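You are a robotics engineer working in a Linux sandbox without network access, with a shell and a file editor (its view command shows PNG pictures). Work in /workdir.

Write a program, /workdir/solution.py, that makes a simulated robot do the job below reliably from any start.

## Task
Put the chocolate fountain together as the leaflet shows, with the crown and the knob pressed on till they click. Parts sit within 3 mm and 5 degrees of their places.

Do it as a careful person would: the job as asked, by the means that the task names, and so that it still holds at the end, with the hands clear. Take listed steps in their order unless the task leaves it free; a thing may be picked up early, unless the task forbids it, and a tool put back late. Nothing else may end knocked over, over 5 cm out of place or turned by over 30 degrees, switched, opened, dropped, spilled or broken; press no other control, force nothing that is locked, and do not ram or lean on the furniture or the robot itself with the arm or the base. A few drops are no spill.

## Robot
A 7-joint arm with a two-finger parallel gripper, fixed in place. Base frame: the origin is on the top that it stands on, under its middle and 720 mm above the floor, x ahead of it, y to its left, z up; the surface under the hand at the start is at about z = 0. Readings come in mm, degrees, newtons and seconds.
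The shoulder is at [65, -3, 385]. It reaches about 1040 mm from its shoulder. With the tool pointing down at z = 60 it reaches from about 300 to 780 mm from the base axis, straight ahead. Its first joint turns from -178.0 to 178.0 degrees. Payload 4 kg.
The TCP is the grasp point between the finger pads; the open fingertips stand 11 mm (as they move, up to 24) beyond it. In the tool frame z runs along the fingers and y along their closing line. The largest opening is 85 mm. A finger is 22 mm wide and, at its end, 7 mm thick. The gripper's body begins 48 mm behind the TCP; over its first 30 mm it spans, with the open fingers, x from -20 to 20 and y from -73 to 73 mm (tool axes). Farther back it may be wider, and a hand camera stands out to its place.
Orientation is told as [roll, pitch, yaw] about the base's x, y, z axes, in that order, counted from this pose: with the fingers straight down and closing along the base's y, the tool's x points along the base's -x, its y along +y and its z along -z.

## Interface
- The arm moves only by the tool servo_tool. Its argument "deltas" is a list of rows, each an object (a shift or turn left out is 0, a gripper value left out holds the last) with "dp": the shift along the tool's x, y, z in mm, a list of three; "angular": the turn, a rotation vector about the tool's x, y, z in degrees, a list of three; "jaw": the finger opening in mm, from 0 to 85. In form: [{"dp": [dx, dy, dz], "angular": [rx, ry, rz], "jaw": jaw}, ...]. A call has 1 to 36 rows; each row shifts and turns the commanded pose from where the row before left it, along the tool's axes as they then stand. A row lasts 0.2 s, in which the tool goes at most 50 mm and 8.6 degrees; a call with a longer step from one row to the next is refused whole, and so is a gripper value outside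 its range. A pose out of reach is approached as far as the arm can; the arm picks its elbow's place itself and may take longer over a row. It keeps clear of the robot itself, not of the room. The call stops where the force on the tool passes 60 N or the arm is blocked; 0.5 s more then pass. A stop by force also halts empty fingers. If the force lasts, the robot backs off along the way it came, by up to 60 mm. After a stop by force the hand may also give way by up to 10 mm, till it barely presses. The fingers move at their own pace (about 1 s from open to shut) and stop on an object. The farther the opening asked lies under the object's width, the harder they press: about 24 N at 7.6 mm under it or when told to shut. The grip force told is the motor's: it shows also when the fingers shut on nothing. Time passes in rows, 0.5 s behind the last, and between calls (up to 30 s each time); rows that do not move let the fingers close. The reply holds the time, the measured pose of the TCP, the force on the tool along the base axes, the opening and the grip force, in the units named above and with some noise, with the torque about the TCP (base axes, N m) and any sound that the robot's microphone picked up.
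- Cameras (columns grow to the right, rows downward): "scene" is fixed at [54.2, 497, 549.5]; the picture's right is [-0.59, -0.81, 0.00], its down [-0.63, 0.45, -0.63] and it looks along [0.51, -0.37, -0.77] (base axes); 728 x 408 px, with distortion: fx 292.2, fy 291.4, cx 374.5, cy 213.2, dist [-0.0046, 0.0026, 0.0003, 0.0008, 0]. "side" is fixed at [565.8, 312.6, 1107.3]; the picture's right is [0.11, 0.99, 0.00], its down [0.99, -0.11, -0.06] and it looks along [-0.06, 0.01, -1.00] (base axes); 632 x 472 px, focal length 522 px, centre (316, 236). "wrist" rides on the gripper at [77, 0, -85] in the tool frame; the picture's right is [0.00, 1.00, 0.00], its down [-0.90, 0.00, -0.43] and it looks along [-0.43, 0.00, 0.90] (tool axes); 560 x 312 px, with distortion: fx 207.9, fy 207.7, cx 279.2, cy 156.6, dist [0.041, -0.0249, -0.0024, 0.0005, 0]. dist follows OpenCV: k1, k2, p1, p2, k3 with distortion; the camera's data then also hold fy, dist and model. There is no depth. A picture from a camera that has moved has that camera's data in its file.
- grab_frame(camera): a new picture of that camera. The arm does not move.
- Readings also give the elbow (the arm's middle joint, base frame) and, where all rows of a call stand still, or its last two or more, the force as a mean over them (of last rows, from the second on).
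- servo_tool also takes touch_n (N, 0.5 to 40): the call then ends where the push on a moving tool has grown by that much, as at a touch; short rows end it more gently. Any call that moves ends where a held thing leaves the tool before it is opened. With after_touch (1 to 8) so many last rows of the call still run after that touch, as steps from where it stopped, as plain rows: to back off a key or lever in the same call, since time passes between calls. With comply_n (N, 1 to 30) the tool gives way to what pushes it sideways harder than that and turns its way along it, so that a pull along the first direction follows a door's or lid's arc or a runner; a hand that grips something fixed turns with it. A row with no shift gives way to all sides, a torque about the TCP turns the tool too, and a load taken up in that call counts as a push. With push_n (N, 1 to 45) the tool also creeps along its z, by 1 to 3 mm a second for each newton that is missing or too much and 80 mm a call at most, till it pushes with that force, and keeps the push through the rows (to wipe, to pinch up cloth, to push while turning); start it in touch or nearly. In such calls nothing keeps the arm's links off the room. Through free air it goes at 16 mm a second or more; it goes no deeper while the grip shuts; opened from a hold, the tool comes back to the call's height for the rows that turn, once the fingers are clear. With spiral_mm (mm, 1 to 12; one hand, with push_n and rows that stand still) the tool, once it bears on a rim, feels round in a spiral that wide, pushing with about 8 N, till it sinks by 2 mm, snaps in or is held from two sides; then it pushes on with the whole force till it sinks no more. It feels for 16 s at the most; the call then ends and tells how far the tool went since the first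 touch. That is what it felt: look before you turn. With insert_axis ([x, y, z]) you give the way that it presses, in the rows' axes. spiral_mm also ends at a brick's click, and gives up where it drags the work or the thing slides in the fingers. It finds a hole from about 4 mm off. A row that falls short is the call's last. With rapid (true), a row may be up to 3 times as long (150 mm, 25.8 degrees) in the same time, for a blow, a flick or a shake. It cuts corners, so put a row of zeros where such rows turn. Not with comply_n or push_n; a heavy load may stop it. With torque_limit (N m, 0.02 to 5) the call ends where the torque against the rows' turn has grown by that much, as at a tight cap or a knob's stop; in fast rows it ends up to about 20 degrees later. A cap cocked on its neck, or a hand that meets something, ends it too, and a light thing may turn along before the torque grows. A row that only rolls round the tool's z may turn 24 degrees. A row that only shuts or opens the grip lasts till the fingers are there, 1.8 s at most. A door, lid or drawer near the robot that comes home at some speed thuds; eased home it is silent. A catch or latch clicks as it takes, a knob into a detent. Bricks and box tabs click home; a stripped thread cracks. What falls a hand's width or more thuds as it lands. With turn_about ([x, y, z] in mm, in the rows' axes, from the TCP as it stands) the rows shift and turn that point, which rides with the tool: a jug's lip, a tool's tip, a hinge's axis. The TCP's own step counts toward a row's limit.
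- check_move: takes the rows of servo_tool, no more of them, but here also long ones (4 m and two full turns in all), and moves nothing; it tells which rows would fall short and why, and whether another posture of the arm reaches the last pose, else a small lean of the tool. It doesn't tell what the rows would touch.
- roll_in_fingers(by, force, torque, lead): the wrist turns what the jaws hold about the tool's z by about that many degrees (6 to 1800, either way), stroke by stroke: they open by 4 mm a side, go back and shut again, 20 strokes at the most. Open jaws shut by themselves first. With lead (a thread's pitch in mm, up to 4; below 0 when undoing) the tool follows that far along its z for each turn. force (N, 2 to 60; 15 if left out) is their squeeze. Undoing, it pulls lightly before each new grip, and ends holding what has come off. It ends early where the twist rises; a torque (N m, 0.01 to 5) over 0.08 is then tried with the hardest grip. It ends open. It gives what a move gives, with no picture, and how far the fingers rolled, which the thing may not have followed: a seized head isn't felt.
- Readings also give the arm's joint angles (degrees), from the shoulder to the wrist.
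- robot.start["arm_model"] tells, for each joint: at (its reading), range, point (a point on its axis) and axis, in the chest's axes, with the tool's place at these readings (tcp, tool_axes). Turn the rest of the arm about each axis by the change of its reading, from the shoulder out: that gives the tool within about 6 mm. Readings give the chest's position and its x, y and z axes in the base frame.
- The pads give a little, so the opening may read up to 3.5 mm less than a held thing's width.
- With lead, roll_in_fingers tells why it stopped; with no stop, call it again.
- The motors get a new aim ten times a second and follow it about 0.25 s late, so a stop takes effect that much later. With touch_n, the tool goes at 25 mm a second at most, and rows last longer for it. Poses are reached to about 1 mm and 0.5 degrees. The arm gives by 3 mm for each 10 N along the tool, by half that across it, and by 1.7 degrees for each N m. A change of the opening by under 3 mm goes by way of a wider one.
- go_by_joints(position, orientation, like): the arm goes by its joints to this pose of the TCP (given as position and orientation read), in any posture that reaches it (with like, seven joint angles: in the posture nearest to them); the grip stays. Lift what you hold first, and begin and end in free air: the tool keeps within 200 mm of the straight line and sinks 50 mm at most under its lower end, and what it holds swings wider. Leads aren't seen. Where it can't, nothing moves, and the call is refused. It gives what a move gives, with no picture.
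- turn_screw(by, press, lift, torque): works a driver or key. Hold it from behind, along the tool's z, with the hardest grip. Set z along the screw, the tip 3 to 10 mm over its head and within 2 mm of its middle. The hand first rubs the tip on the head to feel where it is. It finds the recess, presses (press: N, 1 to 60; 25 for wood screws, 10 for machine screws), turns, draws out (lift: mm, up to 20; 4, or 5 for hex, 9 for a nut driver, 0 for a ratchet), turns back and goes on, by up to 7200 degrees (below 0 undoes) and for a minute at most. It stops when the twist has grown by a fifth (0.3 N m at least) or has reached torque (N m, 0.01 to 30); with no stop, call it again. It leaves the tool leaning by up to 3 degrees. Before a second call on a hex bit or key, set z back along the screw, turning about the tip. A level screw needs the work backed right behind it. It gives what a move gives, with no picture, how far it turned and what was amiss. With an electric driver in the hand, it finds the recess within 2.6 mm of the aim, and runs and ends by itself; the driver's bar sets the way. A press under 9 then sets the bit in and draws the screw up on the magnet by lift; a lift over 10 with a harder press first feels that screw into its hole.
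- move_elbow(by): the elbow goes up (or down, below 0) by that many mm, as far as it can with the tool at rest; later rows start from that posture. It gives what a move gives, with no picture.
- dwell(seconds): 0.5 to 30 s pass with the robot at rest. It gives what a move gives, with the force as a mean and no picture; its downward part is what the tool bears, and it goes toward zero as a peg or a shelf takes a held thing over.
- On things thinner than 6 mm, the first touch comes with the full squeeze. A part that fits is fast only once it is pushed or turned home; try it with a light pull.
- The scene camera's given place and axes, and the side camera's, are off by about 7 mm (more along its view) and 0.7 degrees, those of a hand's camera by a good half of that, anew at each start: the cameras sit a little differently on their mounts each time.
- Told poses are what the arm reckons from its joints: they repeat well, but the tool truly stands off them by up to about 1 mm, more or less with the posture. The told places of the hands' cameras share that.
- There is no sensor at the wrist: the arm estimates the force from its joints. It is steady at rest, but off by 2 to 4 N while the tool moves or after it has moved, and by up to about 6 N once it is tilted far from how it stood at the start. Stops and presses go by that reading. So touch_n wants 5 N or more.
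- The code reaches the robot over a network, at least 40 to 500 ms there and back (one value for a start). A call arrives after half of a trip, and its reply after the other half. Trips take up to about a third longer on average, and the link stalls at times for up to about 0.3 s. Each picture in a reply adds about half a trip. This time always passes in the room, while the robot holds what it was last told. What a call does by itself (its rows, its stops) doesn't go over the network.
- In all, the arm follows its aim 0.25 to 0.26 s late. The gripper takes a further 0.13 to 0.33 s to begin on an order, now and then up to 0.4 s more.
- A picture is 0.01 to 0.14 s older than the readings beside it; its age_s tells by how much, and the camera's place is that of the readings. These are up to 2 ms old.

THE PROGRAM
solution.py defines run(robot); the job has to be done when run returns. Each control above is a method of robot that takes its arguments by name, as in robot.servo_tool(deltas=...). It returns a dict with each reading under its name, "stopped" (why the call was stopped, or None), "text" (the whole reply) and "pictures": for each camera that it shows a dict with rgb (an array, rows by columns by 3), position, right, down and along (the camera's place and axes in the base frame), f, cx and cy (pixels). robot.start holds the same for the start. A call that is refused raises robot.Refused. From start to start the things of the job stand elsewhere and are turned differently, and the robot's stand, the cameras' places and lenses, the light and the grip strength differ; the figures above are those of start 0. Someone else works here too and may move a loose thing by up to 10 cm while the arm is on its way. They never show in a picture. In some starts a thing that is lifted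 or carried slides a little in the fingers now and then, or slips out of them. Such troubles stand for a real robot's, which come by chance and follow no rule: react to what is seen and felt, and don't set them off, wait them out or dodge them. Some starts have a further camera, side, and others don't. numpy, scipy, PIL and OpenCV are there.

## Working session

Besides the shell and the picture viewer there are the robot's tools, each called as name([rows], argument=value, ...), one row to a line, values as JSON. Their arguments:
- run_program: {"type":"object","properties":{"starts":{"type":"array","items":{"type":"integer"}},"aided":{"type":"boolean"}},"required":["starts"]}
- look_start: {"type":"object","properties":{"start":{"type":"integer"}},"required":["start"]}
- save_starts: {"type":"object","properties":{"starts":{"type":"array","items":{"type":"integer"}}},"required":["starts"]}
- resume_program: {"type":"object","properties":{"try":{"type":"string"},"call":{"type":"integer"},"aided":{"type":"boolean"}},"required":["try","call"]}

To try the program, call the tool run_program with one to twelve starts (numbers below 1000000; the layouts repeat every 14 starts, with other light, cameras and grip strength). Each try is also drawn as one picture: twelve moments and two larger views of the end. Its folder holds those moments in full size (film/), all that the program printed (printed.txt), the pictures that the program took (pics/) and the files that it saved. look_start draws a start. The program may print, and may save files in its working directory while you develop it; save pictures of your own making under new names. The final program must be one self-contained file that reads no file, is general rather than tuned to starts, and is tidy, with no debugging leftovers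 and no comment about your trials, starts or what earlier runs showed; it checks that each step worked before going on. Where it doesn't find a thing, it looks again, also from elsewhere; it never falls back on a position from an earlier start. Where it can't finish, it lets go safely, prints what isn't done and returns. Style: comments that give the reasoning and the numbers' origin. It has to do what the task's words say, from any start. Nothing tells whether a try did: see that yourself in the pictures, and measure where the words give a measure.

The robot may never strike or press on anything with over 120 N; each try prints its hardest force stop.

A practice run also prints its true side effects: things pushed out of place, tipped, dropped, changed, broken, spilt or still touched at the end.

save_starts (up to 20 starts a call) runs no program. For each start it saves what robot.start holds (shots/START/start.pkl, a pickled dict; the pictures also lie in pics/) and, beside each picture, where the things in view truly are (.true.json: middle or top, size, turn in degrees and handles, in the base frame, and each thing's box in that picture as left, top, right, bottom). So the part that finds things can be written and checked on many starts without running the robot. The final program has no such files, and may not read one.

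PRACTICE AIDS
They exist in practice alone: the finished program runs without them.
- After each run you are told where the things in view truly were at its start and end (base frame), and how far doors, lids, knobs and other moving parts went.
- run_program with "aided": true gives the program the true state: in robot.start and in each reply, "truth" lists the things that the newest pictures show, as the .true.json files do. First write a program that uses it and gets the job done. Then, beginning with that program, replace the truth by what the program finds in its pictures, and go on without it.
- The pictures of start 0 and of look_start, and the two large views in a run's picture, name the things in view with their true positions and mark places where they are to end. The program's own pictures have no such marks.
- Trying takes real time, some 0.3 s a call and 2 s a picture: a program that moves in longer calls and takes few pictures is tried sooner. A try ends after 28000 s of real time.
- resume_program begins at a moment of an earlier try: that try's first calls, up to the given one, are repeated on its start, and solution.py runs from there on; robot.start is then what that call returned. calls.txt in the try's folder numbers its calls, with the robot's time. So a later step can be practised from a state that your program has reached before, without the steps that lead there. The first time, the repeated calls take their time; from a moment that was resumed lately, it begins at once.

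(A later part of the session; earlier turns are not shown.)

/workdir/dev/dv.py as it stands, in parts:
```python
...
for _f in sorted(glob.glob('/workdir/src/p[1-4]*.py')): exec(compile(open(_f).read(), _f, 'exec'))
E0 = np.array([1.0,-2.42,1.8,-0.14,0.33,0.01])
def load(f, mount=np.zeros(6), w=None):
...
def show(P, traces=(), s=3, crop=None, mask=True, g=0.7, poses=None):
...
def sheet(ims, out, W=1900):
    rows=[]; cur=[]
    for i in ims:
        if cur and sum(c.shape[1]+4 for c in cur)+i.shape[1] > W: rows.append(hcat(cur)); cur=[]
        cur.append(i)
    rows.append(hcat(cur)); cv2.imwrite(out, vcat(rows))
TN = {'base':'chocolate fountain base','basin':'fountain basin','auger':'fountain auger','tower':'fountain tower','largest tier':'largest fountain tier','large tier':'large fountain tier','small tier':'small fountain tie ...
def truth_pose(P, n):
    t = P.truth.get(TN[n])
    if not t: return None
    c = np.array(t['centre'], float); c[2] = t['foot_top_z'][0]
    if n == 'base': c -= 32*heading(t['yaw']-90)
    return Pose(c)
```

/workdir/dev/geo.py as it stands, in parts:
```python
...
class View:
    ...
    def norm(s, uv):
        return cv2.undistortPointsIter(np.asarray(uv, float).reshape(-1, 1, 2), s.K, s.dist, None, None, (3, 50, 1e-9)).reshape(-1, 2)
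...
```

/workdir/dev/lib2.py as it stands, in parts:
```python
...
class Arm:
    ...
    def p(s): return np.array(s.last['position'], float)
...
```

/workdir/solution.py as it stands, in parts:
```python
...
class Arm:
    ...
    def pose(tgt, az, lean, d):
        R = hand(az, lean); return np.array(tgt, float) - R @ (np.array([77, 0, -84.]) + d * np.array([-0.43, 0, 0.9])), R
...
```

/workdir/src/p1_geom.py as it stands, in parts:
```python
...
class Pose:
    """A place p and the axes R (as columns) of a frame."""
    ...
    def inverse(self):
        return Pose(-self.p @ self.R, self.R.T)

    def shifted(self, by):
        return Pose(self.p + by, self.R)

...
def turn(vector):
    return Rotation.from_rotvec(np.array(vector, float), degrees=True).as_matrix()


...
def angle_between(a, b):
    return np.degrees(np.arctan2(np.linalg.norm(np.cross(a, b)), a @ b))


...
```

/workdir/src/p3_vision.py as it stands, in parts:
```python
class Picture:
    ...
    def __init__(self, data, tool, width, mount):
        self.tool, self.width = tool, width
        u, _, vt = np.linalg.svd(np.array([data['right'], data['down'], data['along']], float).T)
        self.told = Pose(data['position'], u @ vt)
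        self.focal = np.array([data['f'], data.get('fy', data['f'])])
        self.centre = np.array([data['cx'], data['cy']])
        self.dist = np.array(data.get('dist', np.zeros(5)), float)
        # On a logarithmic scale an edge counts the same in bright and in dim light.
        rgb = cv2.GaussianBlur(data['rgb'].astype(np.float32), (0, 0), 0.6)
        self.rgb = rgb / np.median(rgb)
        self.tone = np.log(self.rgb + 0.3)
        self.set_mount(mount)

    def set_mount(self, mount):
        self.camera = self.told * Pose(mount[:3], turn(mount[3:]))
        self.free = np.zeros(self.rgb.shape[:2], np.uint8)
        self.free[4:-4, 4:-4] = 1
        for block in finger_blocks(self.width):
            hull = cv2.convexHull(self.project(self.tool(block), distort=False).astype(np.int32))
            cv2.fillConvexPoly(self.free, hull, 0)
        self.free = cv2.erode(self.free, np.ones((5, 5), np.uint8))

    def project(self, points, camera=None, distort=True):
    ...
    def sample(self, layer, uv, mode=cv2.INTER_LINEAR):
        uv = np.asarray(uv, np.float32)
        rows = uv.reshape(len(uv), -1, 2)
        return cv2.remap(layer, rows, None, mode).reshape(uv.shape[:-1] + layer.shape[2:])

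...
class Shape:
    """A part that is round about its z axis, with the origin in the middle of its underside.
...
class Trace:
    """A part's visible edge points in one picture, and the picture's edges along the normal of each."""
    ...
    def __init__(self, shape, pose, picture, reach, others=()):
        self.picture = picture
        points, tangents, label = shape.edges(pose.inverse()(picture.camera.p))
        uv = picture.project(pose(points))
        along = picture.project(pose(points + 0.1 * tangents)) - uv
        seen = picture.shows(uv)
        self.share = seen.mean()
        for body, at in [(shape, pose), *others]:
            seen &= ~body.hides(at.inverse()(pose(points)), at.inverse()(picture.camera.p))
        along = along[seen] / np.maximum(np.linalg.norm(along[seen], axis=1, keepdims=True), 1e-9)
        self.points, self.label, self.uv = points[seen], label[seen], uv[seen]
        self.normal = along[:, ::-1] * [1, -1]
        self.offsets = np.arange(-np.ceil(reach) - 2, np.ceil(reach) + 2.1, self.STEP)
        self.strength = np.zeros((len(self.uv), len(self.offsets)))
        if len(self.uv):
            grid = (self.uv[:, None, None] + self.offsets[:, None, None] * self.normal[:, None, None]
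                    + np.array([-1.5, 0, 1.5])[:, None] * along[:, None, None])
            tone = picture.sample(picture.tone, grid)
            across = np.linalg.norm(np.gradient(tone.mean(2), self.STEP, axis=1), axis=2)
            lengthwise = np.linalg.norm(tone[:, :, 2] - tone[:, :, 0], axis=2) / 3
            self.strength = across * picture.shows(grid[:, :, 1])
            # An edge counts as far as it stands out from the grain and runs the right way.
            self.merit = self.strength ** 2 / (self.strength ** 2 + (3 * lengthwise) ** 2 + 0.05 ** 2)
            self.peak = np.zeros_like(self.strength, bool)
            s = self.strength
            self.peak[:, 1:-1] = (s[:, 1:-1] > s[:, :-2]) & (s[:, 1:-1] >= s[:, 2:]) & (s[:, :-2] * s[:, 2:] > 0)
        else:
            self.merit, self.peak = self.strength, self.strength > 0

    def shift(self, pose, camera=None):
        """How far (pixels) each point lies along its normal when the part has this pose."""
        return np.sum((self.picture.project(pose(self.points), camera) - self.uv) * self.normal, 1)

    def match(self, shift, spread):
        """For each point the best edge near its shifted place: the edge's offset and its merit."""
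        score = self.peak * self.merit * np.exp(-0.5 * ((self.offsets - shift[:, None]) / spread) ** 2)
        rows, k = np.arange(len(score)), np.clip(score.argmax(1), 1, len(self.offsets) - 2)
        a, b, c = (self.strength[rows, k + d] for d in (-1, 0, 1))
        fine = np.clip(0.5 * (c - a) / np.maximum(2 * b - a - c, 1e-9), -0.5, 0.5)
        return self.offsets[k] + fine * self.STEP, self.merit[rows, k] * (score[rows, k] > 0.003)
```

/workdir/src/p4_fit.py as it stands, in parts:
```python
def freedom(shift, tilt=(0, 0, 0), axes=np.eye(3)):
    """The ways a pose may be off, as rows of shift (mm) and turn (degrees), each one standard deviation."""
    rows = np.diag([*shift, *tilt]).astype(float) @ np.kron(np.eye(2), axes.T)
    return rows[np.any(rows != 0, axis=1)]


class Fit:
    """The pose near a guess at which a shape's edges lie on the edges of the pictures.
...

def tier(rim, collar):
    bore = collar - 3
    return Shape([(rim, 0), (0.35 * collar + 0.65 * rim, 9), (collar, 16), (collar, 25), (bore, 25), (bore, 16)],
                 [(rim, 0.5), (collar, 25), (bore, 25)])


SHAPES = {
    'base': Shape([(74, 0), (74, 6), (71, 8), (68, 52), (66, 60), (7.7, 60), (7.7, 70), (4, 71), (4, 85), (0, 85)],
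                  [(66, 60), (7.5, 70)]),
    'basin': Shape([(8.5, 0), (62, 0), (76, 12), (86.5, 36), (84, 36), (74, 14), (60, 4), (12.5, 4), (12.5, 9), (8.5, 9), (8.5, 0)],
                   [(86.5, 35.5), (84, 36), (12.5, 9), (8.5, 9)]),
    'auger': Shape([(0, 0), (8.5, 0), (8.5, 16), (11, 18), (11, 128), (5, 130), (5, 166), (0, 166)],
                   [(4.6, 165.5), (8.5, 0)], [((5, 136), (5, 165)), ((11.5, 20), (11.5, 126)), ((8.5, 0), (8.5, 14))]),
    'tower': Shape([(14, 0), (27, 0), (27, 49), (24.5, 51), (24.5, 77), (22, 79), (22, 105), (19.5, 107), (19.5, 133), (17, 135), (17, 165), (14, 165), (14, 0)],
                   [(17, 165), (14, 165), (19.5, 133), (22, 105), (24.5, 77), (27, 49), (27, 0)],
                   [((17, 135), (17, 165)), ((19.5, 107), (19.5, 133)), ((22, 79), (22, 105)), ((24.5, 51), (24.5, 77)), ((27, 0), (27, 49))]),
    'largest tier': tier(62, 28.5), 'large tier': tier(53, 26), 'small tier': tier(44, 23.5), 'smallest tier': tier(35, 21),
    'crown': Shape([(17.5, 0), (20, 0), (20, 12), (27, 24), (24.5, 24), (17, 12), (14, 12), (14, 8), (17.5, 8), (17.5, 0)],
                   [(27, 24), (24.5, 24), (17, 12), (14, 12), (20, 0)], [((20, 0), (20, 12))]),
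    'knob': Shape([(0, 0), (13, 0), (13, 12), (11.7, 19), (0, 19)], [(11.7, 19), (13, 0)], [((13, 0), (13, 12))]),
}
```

View /workdir/v/a.png

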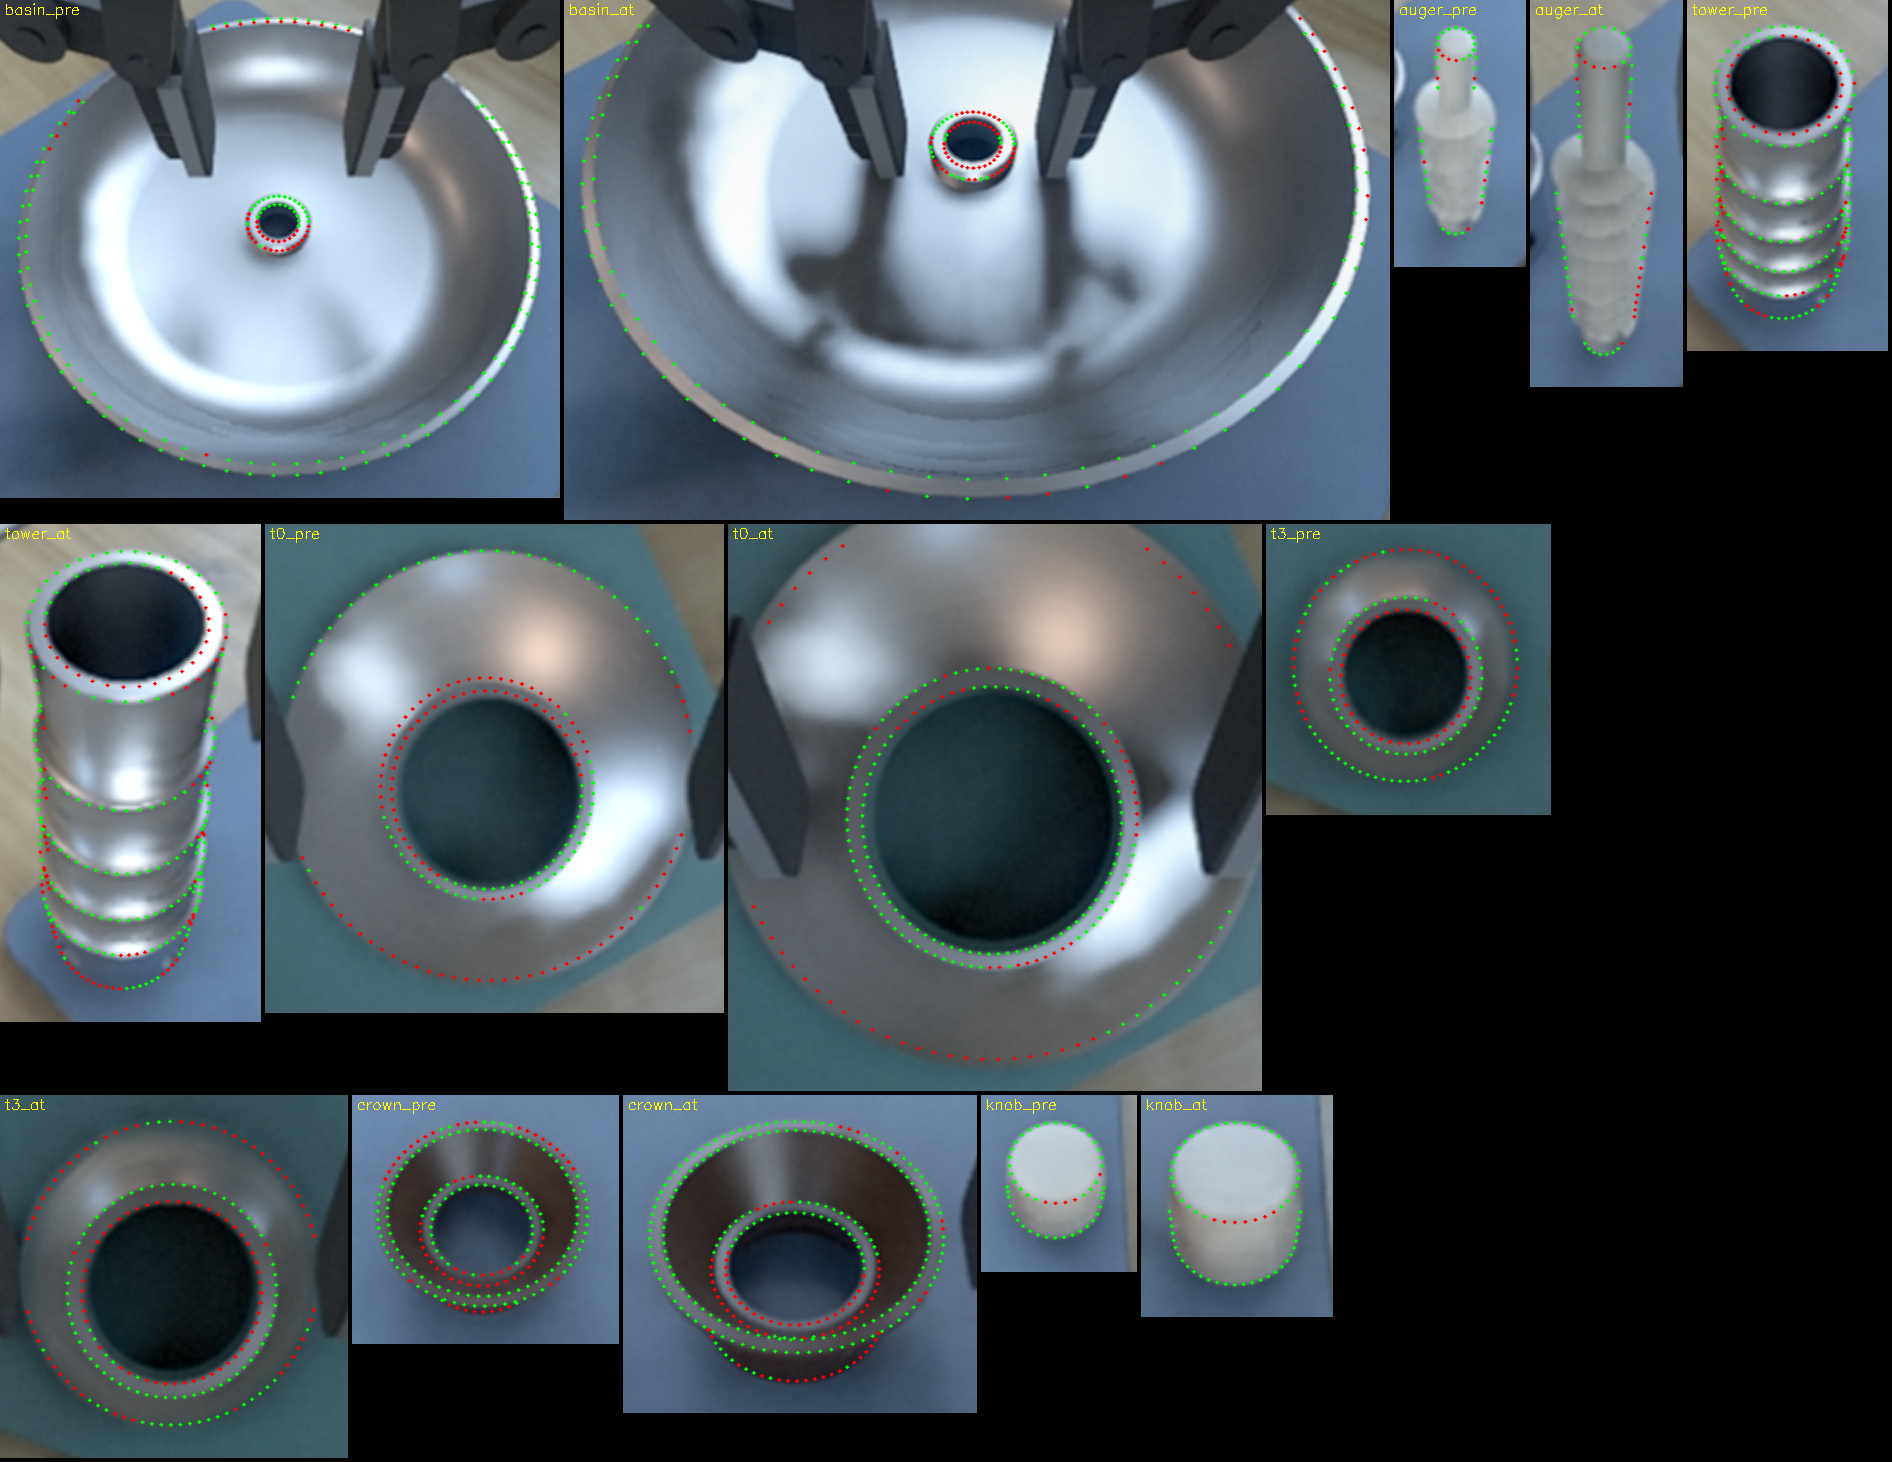

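```bash
cd /workdir; python3 - <<'E'
import re
s=open('src/p3_vision.py').read()
s=s.replace("""        # On a logarithmic scale an edge counts the same in bright and in dim light.
        rgb = cv2.GaussianBlur(data['rgb'].astype(np.float32), (0, 0), 0.6)
        self.rgb = rgb / np.median(rgb)
        self.tone = np.log(self.rgb + 0.3)
""","""        rgb = cv2.GaussianBlur(data['rgb'].astype(np.float32), (0, 0), 0.6)
        self.rgb = rgb / np.median(rgb)  # so that bright and dim rooms look alike
""")
s=s.replace("""            tone = picture.sample(picture.tone, grid)
""","""            tone = picture.sample(picture.rgb, grid, cv2.INTER_CUBIC)
""")
s=s.replace("(3 * lengthwise) ** 2 + 0.05 ** 2)","(3 * lengthwise) ** 2 + grain ** 2)")
s=s.replace("""            # An edge counts as far""","""            grain = 0.035 * (tone.mean((2, 3)) + 0.3)
            # An edge counts as far""")
s=s.replace("np.ones((5, 5), np.uint8)","np.ones((4, 4), np.uint8)")
open('src/p3_vision.py','w').write(s)
s=open('src/p4_fit.py').read()
s=s.replace("tier(62, 28.5), 'large tier': tier(53, 26), 'small tier': tier(44, 23.5), 'smallest tier': tier(35, 21)","tier(62, 27.8), 'large tier': tier(53, 25.3), 'small tier': tier(44, 22.8), 'smallest tier': tier(35, 20.3)").replace("bore = collar - 3","bore = collar - 2.6")
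open('src/p4_fit.py','w').write(s)
E
cat > dev/t6.py <<'E'
exec(open('dev/dv.py').read())
EE=pickle.load(open('dev/E.pkl','rb')); EE[0]=E0
obs=[] # (start, picture, name, key)
pos={}
def add(s,P,n,T):
    key=(s,n,tuple(np.round(T.p[:2]/15)))
    for k in pos:
        if k[:2]==(s,n) and np.linalg.norm(pos[k]-T.p)<5: key=k
    pos.setdefault(key,T.p.copy()); obs.append((s,P,n,key))
pics=[]
for s in EE:
    if s==0: fs=glob.glob('runs/005_start0/*.pkl')+glob.glob('runs/006_start0/w_*.pkl')+glob.glob('runs/007_start0/*_pre.pkl')+glob.glob('runs/007_start0/*_at.pkl')
    else: fs=glob.glob(f'runs/009_start{s}/v*.pkl')
    for f in fs:
        P=load(f,EE[s]); P.s=s; P.k=len(pics); P.e=np.zeros(6); pics.append(P)
        for n in SHAPES:
            T=truth_pose(P,n)
            if T is None or T.p[2]>10 or P.truth[TN[n]]['tilt']>0: continue
            if n=='base' and '007' in f: continue
            t=Trace(SHAPES[n],T,P,1)
            d=T.p+UP*SHAPES[n].height/2-P.camera.p
            if t.share>0.6 and np.linalg.norm(d)<450 and angle_between(d,P.camera.axis)<42: add(s,P,n,T and key if False else T)
print(len(obs),len(pics))
idx={}
def ix(k,n):
    if k not in idx: idx[k]=(sum(v[1] for v in idx.values()),n)
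    return np.arange(idx[k][0],idx[k][0]+n)
for s,P,n,key in obs:
    ix(('m',s),6); ix(('p',P.k),6); ix(key,2); ix(('z',s),1)
    for l in range(len(SHAPES[n].rings)+len(SHAPES[n].sides)): ix((n,l),2)
N=sum(v[1] for v in idx.values()); print(N)
dz={s:0. for s in EE}
for it in range(9):
    H=np.eye(N)*1e-2; g=np.zeros(N); tol=max(1.6*0.75**it,0.5); Q={}
    for s,P,n,key in obs:
        P.set_mount(EE[s]+P.e); pose=Pose(pos[key]+UP*dz[s]); sh=SHAPES[n]
        t=Trace(sh,pose,P,3)
        if len(t.uv)<8: continue
        off,m=t.match(np.zeros(len(t.uv)),1.5*tol); w=m/(1+(off/tol)**2)**2/0.8**2
        Q.setdefault(n,[]).append(np.mean(m*np.exp(-.5*(off/.7)**2)))
        Jc=np.stack([t.shift(pose,P.camera*Pose(d[:3],turn(d[3:]))) for d in np.eye(6)*0.01],1)/0.01
        Jp=np.stack([t.shift(pose.shifted(d)) for d in np.eye(3)*0.01],1)/0.01
        rad=t.points*[1,1,0]; rad/=np.linalg.norm(rad,axis=1,keepdims=True); Jr=np.sum(Jp*rad,1)
        cols=[ix(('m',s),6),ix(('p',P.k),6),ix(key,2),ix(('z',s),1)]; J=[Jc,Jc,Jp[:,:2],Jp[:,2:]]
        for l in np.unique(t.label):
            cols.append(ix((n,l),2)); J.append(np.c_[Jr,Jp[:,2]*(l<len(sh.rings))]*(t.label==l)[:,None])
        c=np.concatenate(cols); J=np.hstack(J); H[np.ix_(c,c)]+=J.T*w@J; g[c]+=J.T@(w*off)
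    for P in pics:
        if ('p',P.k) in idx:
            c=ix(('p',P.k),6); wi=1/np.array([.3,.3,.3,.05,.05,.05])**2; H[c,c]+=wi; g[c]-=wi*P.e
    for s in EE: c=ix(('z',s),1); H[c,c]+=1/.3**2; g[c]-=dz[s]/.3**2
    for n in SHAPES:
        for l in range(len(SHAPES[n].rings)+len(SHAPES[n].sides)): c=ix((n,l),2); H[c,c]+=1
    d=np.linalg.solve(H,g)
    for s in EE: EE[s]=EE[s]+d[ix(('m',s),6)]; dz[s]+=d[ix(('z',s),1)][0]
    for P in pics:
        if ('p',P.k) in idx: P.e=P.e+d[ix(('p',P.k),6)]
    for k in pos: pos[k][:2]+=d[ix(k,2)]
    for n,sh in SHAPES.items():
        sh.rings=[tuple(np.array(r)+d[ix((n,l),2)]) for l,r in enumerate(sh.rings)]
        sh.sides=[tuple((r+d[ix((n,l+len(sh.rings)),2)][0],z) for r,z in sd) for l,sd in enumerate(sh.sides)]
    print(it,{n[:7]:round(float(np.mean(q)),2) for n,q in Q.items()})
for n,sh in SHAPES.items(): print(n,np.round(sh.rings,2).tolist(),[round(float(sd[0][0]),2) for sd in sh.sides])
E1=pickle.load(open('dev/E.pkl','rb')); E1[0]=E0
for s in EE: print(s,EE[s].round(2),(EE[s]-E1[s]).round(2),round(dz[s],2))
print(np.std([P.e for P in pics],0).round(2))
pickle.dump(EE,open('dev/E2.pkl','wb'))
for s in EE:
    e=[]
    for ss,P,n,key in obs:
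        if ss==s: e.append(pos[key]-truth_pose(P,n).p)
    print(s,np.mean(e,0).round(2),np.std(e,0).round(2))
E
time python3 dev/t6.py
```

```text
534 195
1615
0 {'base': 0.45, 'small t': 0.39, 'knob': 0.49, 'basin': 0.5, 'auger': 0.38, 'tower': 0.39, 'crown': 0.42, 'largest': 0.49, 'large t': 0.47, 'smalles': 0.42}
1 {'base': 0.62, 'small t': 0.48, 'knob': 0.68, 'basin': 0.57, 'auger': 0.55, 'tower': 0.49, 'crown': 0.53, 'largest': 0.59, 'large t': 0.6, 'smalles': 0.54}
2 {'base': 0.66, 'small t': 0.56, 'knob': 0.68, 'basin': 0.6, 'auger': 0.57, 'tower': 0.53, 'crown': 0.56, 'largest': 0.63, 'large t': 0.65, 'smalles': 0.59}
3 {'base': 0.67, 'small t': 0.59, 'knob': 0.68, 'basin': 0.62, 'auger': 0.58, 'tower': 0.54, 'crown': 0.57, 'largest': 0.66, 'large t': 0.66, 'smalles': 0.6}
4 {'base': 0.68, 'small t': 0.61, 'knob': 0.68, 'basin': 0.63, 'auger': 0.58, 'tower': 0.54, 'crown': 0.57, 'largest': 0.7, 'large t': 0.67, 'smalles': 0.6}
5 {'base': 0.67, 'small t': 0.62, 'knob': 0.68, 'basin': 0.64, 'auger': 0.58, 'tower': 0.54, 'crown': 0.57, 'largest': 0.72, 'large t': 0.68, 'smalles': 0.61}
6 {'base': 0.67, 'small t': 0.63, 'knob': 0.68, 'basin': 0.65, 'auger': 0.57, 'tower': 0.55, 'crown': 0.57, 'largest': 0.72, 'large t': 0.7, 'smalles': 0.61}
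7 {'base': 0.67, 'small t': 0.63, 'knob': 0.69, 'basin': 0.65, 'auger': 0.58, 'tower': 0.55, 'crown': 0.57, 'largest': 0.72, 'large t': 0.7, 'smalles': 0.61}
8 {'base': 0.67, 'small t': 0.63, 'knob': 0.68, 'basin': 0.65, 'auger': 0.57, 'tower': 0.55, 'crown': 0.57, 'largest': 0.72, 'large t': 0.7, 'smalles': 0.61}
base [[66.24, 59.05], [7.94, 69.47]] []
basin [[86.53, 35.15], [83.17, 35.28], [13.37, 9.35], [7.87, 10.79]] []
auger [[4.32, 165.06], [8.79, -0.78]] [5.16, 12.09, 9.06]
tower [[16.51, 164.24], [13.43, 164.29], [19.26, 133.0], [21.82, 105.01], [24.38, 77.01], [27.13, 48.2], [26.97, -0.98]] [16.9, 19.43, 21.35, 24.59, 26.75]
largest tier [[60.92, 3.33], [27.9, 24.39], [24.4, 24.51]] []
large tier [[51.91, 3.16], [25.3, 24.44], [21.97, 24.45]] []
small tier [[44.11, -0.55], [22.93, 24.65], [19.4, 24.62]] []
smallest tier [[35.09, -1.02], [20.45, 24.21], [16.93, 24.27]] []
crown [[26.79, 23.1], [24.25, 23.52], [15.78, 12.54], [13.46, 12.34], [20.29, -0.58]] [20.13]
knob [[11.82, 17.73], [12.92, -0.73]] [13.11]
2 [-1.46  0.29 -7.16 -0.46  0.09  0.  ] [ 0.11 -0.31 -0.59 -0.14 -0.03  0.01] 0.01
4 [-3.72 -1.    7.81 -0.74 -0.1   0.  ] [-0.21  0.11 -0.73 -0.09  0.07  0.1 ] -0.05
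5 [ 0.73 -1.87 -0.06 -0.16 -0.27  0.17] [-0.21  0.61 -0.54 -0.    0.07  0.04] -0.19
6 [-2.83 -1.71 -0.87 -0.14  0.04  0.1 ] [-0.52 -0.44 -1.37 -0.14  0.12  0.02] -0.1
7 [-0.62  3.27 -4.65 -0.12  0.34 -0.28] [-0.29  0.7  -0.26  0.05  0.06 -0.05] -0.07
8 [-3.03 -1.72 -0.87  0.41  0.35 -0.3 ] [ 0.07  0.46 -1.   -0.02 -0.01  0.03] -0.03
9 [-2.38 -4.91  6.27  0.02 -0.55  0.19] [-0.23 -0.3   0.8  -0.01  0.03  0.01] 0.22
10 [ 0.42  0.51 -4.21 -0.33  0.04  0.04] [-0.73  0.06  0.22 -0.02  0.13  0.03] 0.11
11 [ 5.6   4.88  2.41 -0.07 -0.34  0.22] [ 0.04  0.06 -0.46 -0.11 -0.02  0.08] 0.0
12 [-2.82  2.27 -3.96 -0.32  0.36 -0.18] [-0.63 -0.6   0.1  -0.09  0.13 -0.05] 0.25
13 [-6.38 -2.51 -1.09 -0.06 -0.14 -0.27] [-0.88 -0.43 -0.56 -0.15  0.12  0.14] -0.05
17 [-2.44  1.29  5.32  0.27  0.71  0.09] [-0.77  0.39 -0.59  0.01  0.14  0.18] -0.07
0 [ 0.84 -2.34  1.59 -0.16  0.38  0.08] [-0.16  0.08 -0.21 -0.02  0.05  0.07] -0.03
[0.11 0.12 0.11 0.01 0.01 0.01]
2 [-0.32 -0.06  0.  ] [0.31 0.41 0.  ]
4 [-0.63  0.36  0.  ] [0.45 0.22 0.  ]
5 [-0.55 -0.54  0.  ] [0.25 0.21 0.  ]
6 [ 0.04 -0.84  0.  ] [0.31 0.45 0.  ]
7 [-0.41  0.01  0.  ] [0.32 0.34 0.  ]
8 [-0.91  0.2   0.  ] [0.39 0.34 0.  ]
9 [-0.17  0.49  0.  ] [0.39 0.31 0.  ]
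10 [ 0.09 -0.12  0.  ] [0.36 0.33 0.  ]
11 [ 0.05 -0.49  0.  ] [0.38 0.29 0.  ]
12 [ 0.56 -1.59  0.  ] [0.66 0.31 0.  ]
13 [0.46 1.45 0.  ] [0.47 0.34 0.  ]
17 [-0.42  1.63  0.  ] [0.33 0.21 0.  ]
0 [-0.4   0.03  0.  ] [0.27 0.29 0.  ]
real	0m17.190s
user	0m15.926s
sys	0m0.741s
```

```bash
cd /workdir; python3 - <<'E'
s=open('src/p4_fit.py').read()
i=s.index('def tier(')
s=s[:i]
open('src/p4_fit.py','w').write(s.rstrip()+'\n')
open('src/p3z_shapes.py','w').write('''

def tier(rim, collar):
    bore = collar - 3.4
    return Shape([(rim, 0), (rim - 0.5, 3), (0.4 * collar + 0.6 * rim, 11), (collar, 16), (collar, 25), (bore, 25), (bore, 16)],
                 [(rim, 0), (rim - 0.7, 3), (collar, 25), (bore, 25)])


SHAPES = {
    'base': Shape([(74, 0), (74, 6), (71, 8), (68, 52), (66, 59.7), (7.7, 59.7), (7.7, 70), (4, 71), (4, 85), (0, 85)],
                  [(66.2, 59.7), (7.9, 70)]),
    'basin': Shape([(8, 0), (62, 0), (76, 12), (86.5, 35.8), (83.2, 35.8), (74, 14), (60, 4), (13, 4), (13, 11), (8, 11), (8, 0)],
                   [(86.5, 35.8), (83.2, 35.9), (13, 11), (7.9, 11.4)]),
    'auger': Shape([(0, 0), (8.5, 0), (8.5, 16), (11, 18), (11, 128), (5, 130), (5, 165.5), (0, 165.5)],
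                   [(4.4, 165.7), (8.8, 0)], [((5.1, 136), (5.1, 165)), ((12, 20), (12, 126)), ((9, 0), (9, 14))]),
    'tower': Shape([(13.5, 0), (27, 0), (27, 49), (24.5, 51), (24.5, 77), (22, 79), (22, 105), (19.5, 107), (19.5, 133), (17, 135), (16.6, 165), (13.5, 165), (13.5, 0)],
                   [(16.6, 165), (13.45, 165), (19.4, 133.6), (21.9, 105.6), (24.4, 77.6), (27, 49), (27, -0.3)],
                   [((16.9, 135), (16.9, 165)), ((19.4, 107), (19.4, 133)), ((21.9, 79), (21.9, 105)), ((24.4, 51), (24.4, 77)), ((26.9, 0), (26.9, 49))]),
    'largest tier': tier(62, 27.9), 'large tier': tier(53, 25.4), 'small tier': tier(44, 22.9), 'smallest tier': tier(35, 20.4),
    'crown': Shape([(17.5, 0), (20, 0), (20, 12), (26.8, 23.8), (24.3, 24), (15.8, 13), (13.5, 13), (13.5, 8), (17.5, 8), (17.5, 0)],
                   [(26.8, 23.8), (24.3, 24.1), (15.8, 13.1), (13.5, 13), (20.2, 0)], [((20.1, 0), (20.1, 12))]),
    'knob': Shape([(0, 0), (13, 0), (13, 12), (11.8, 18.4), (0, 18.4)], [(11.8, 18.4), (12.9, 0)], [((13.1, 0), (13.1, 12))]),
}
BOARD = 8.4
''')
s=open('dev/dv.py').read()
s=s.replace("E0 = np.array([1.0,-2.42,1.8,-0.14,0.33,0.01])","E0 = np.array([0.84,-2.34,1.59,-0.16,0.38,0.08])").replace("c[2] = t['foot_top_z'][0]","c[2] = t['foot_top_z'][0]-0.6")
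open('dev/dv.py','w').write(s)
E
cat > dev/t5.py <<'E'
exec(open('dev/dv.py').read())
import time
ims=[]
for n,f,s in [('largest tier','005_start0/largest0',3),('small tier','005_start0/small1',4),('smallest tier','006_start0/w_t5',4),('largest tier','007_start0/t0_at',2),('smallest tier','007_start0/t3_at',4),('basin','007_start0/basin_at',7),('basin','005_start0/basin0',7),('base','005_start0/shaft1',2),('base','005_start0/spindle0',2)]:
    P=load('runs/'+f+'.pkl',E0); T=truth_pose(P,n); t=time.time()
    f=Fit(SHAPES[n],T.shifted([3,-2,0]),[P],freedom((3,3,3)))
    print(n,(f.pose.p-T.p).round(2),round(f.quality,2),f.count,round(time.time()-t,2))
    if n=='basin':
        t=f.traces[0]; k=t.label>1
        for a in ('uv','strength','merit','peak'): setattr(t,a,getattr(t,a)[k])
    ims.append(show(P,f.traces,s=s,crop='auto' if n!='base' else None,mask=False))
sheet(ims,'v/a.png',2300)
E
python3 dev/t5.py
```

```text
largest tier [-0.37  0.35 -0.22] 0.8 258 0.06
small tier [-0.84 -0.08  0.19] 0.75 233 0.05
smallest tier [-0.94 -0.32 -0.07] 0.56 206 0.04
largest tier [0.05 0.39 0.13] 0.82 220 0.05
smallest tier [-0.64 -0.29 -0.21] 0.72 218 0.04
basin [-0.77 -0.66 -0.61] 0.49 178 0.07
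basin [-0.26  0.66  0.45] 0.58 206 0.07
base [ 0.52 -0.54 -0.35] 0.59 107 0.04
base [-2.98 -0.3  -1.5 ] 0.69 102 0.03
```

View /workdir/v/a.png

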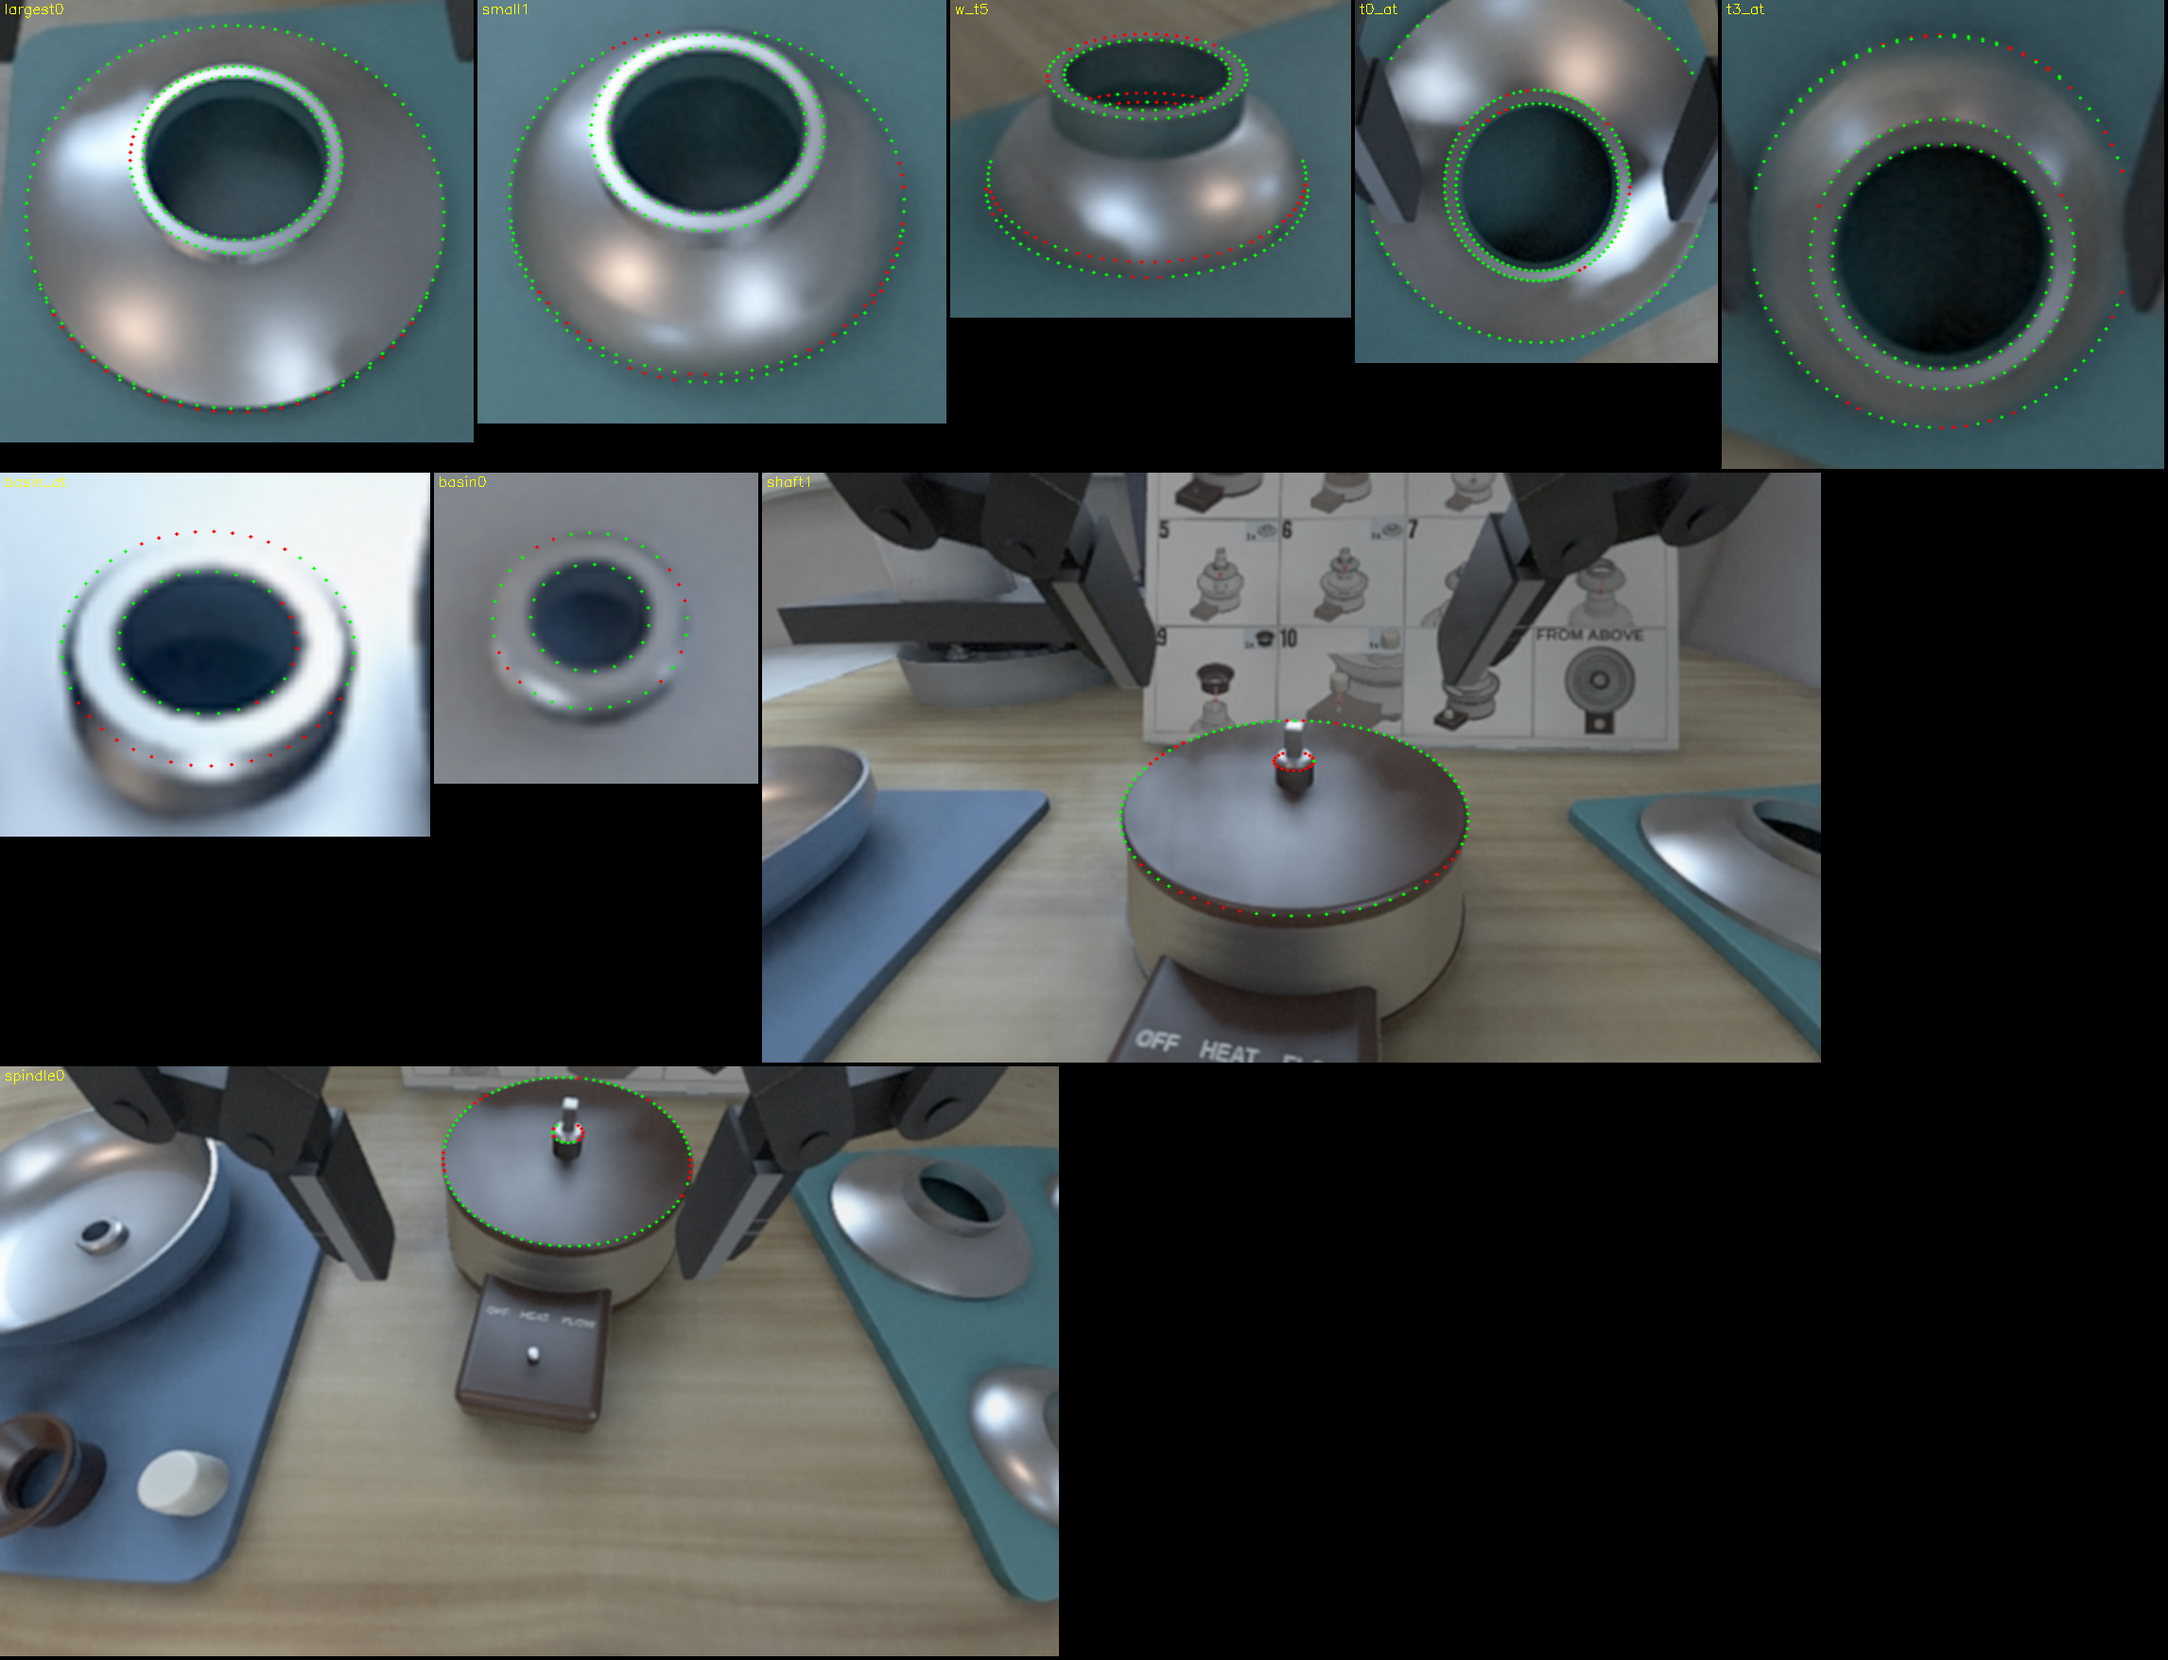

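```bash
cd /workdir; cat > dev/t7.py <<'E'
exec(open('dev/dv.py').read())
EE=pickle.load(open('dev/E2.pkl','rb'))
ims=[]
for s,f,z in [(0,'005_start0/spindle0',30),(0,'005_start0/spindle1',30),(0,'007_start0/knob_pre',30),(2,'009_start2/v9',30),(2,'009_start2/v10',30),(2,'009_start2/v8',30),(8,'009_start8/v9',30),(9,'009_start9/v10',30)]:
    P=load('runs/'+f+'.pkl',EE[s]); T=truth_pose(P,'base'); yaw=P.truth[TN['base']]['yaw']-90
    B=Pose(T.p*[1,1,0],turn(UP*yaw)); k=5
    x,y=np.meshgrid(np.arange(55,165,1/k),np.arange(-46,46,1/k),indexing='ij')
    uv=P.project(B(np.stack([x,y,z+0*x],-1))).astype(np.float32)
    im=cv2.remap(P.raw[:,:,::-1].copy(),uv,None,cv2.INTER_CUBIC); im=(255*(im/255.)**.6).astype(np.uint8); ov=im.copy()
    for xx in range(60,165,10): cv2.line(ov,(0,(xx-55)*k),(999,(xx-55)*k),(0,255,255)); cv2.putText(im,str(xx),(0,(xx-55)*k),0,.4,(0,0,255))
    for yy in range(-40,46,10): cv2.line(ov,((yy+46)*k,0),((yy+46)*k,999),(0,255,255))
    im=cv2.addWeighted(im,.8,ov,.2,0); cv2.putText(im,str(B.inverse()(P.camera.p).round()),(100,14),0,.5,(0,255,255)); ims.append(im)
sheet(ims,'v/a.png')
E
python3 dev/t7.py
```

```text
(no output)
```

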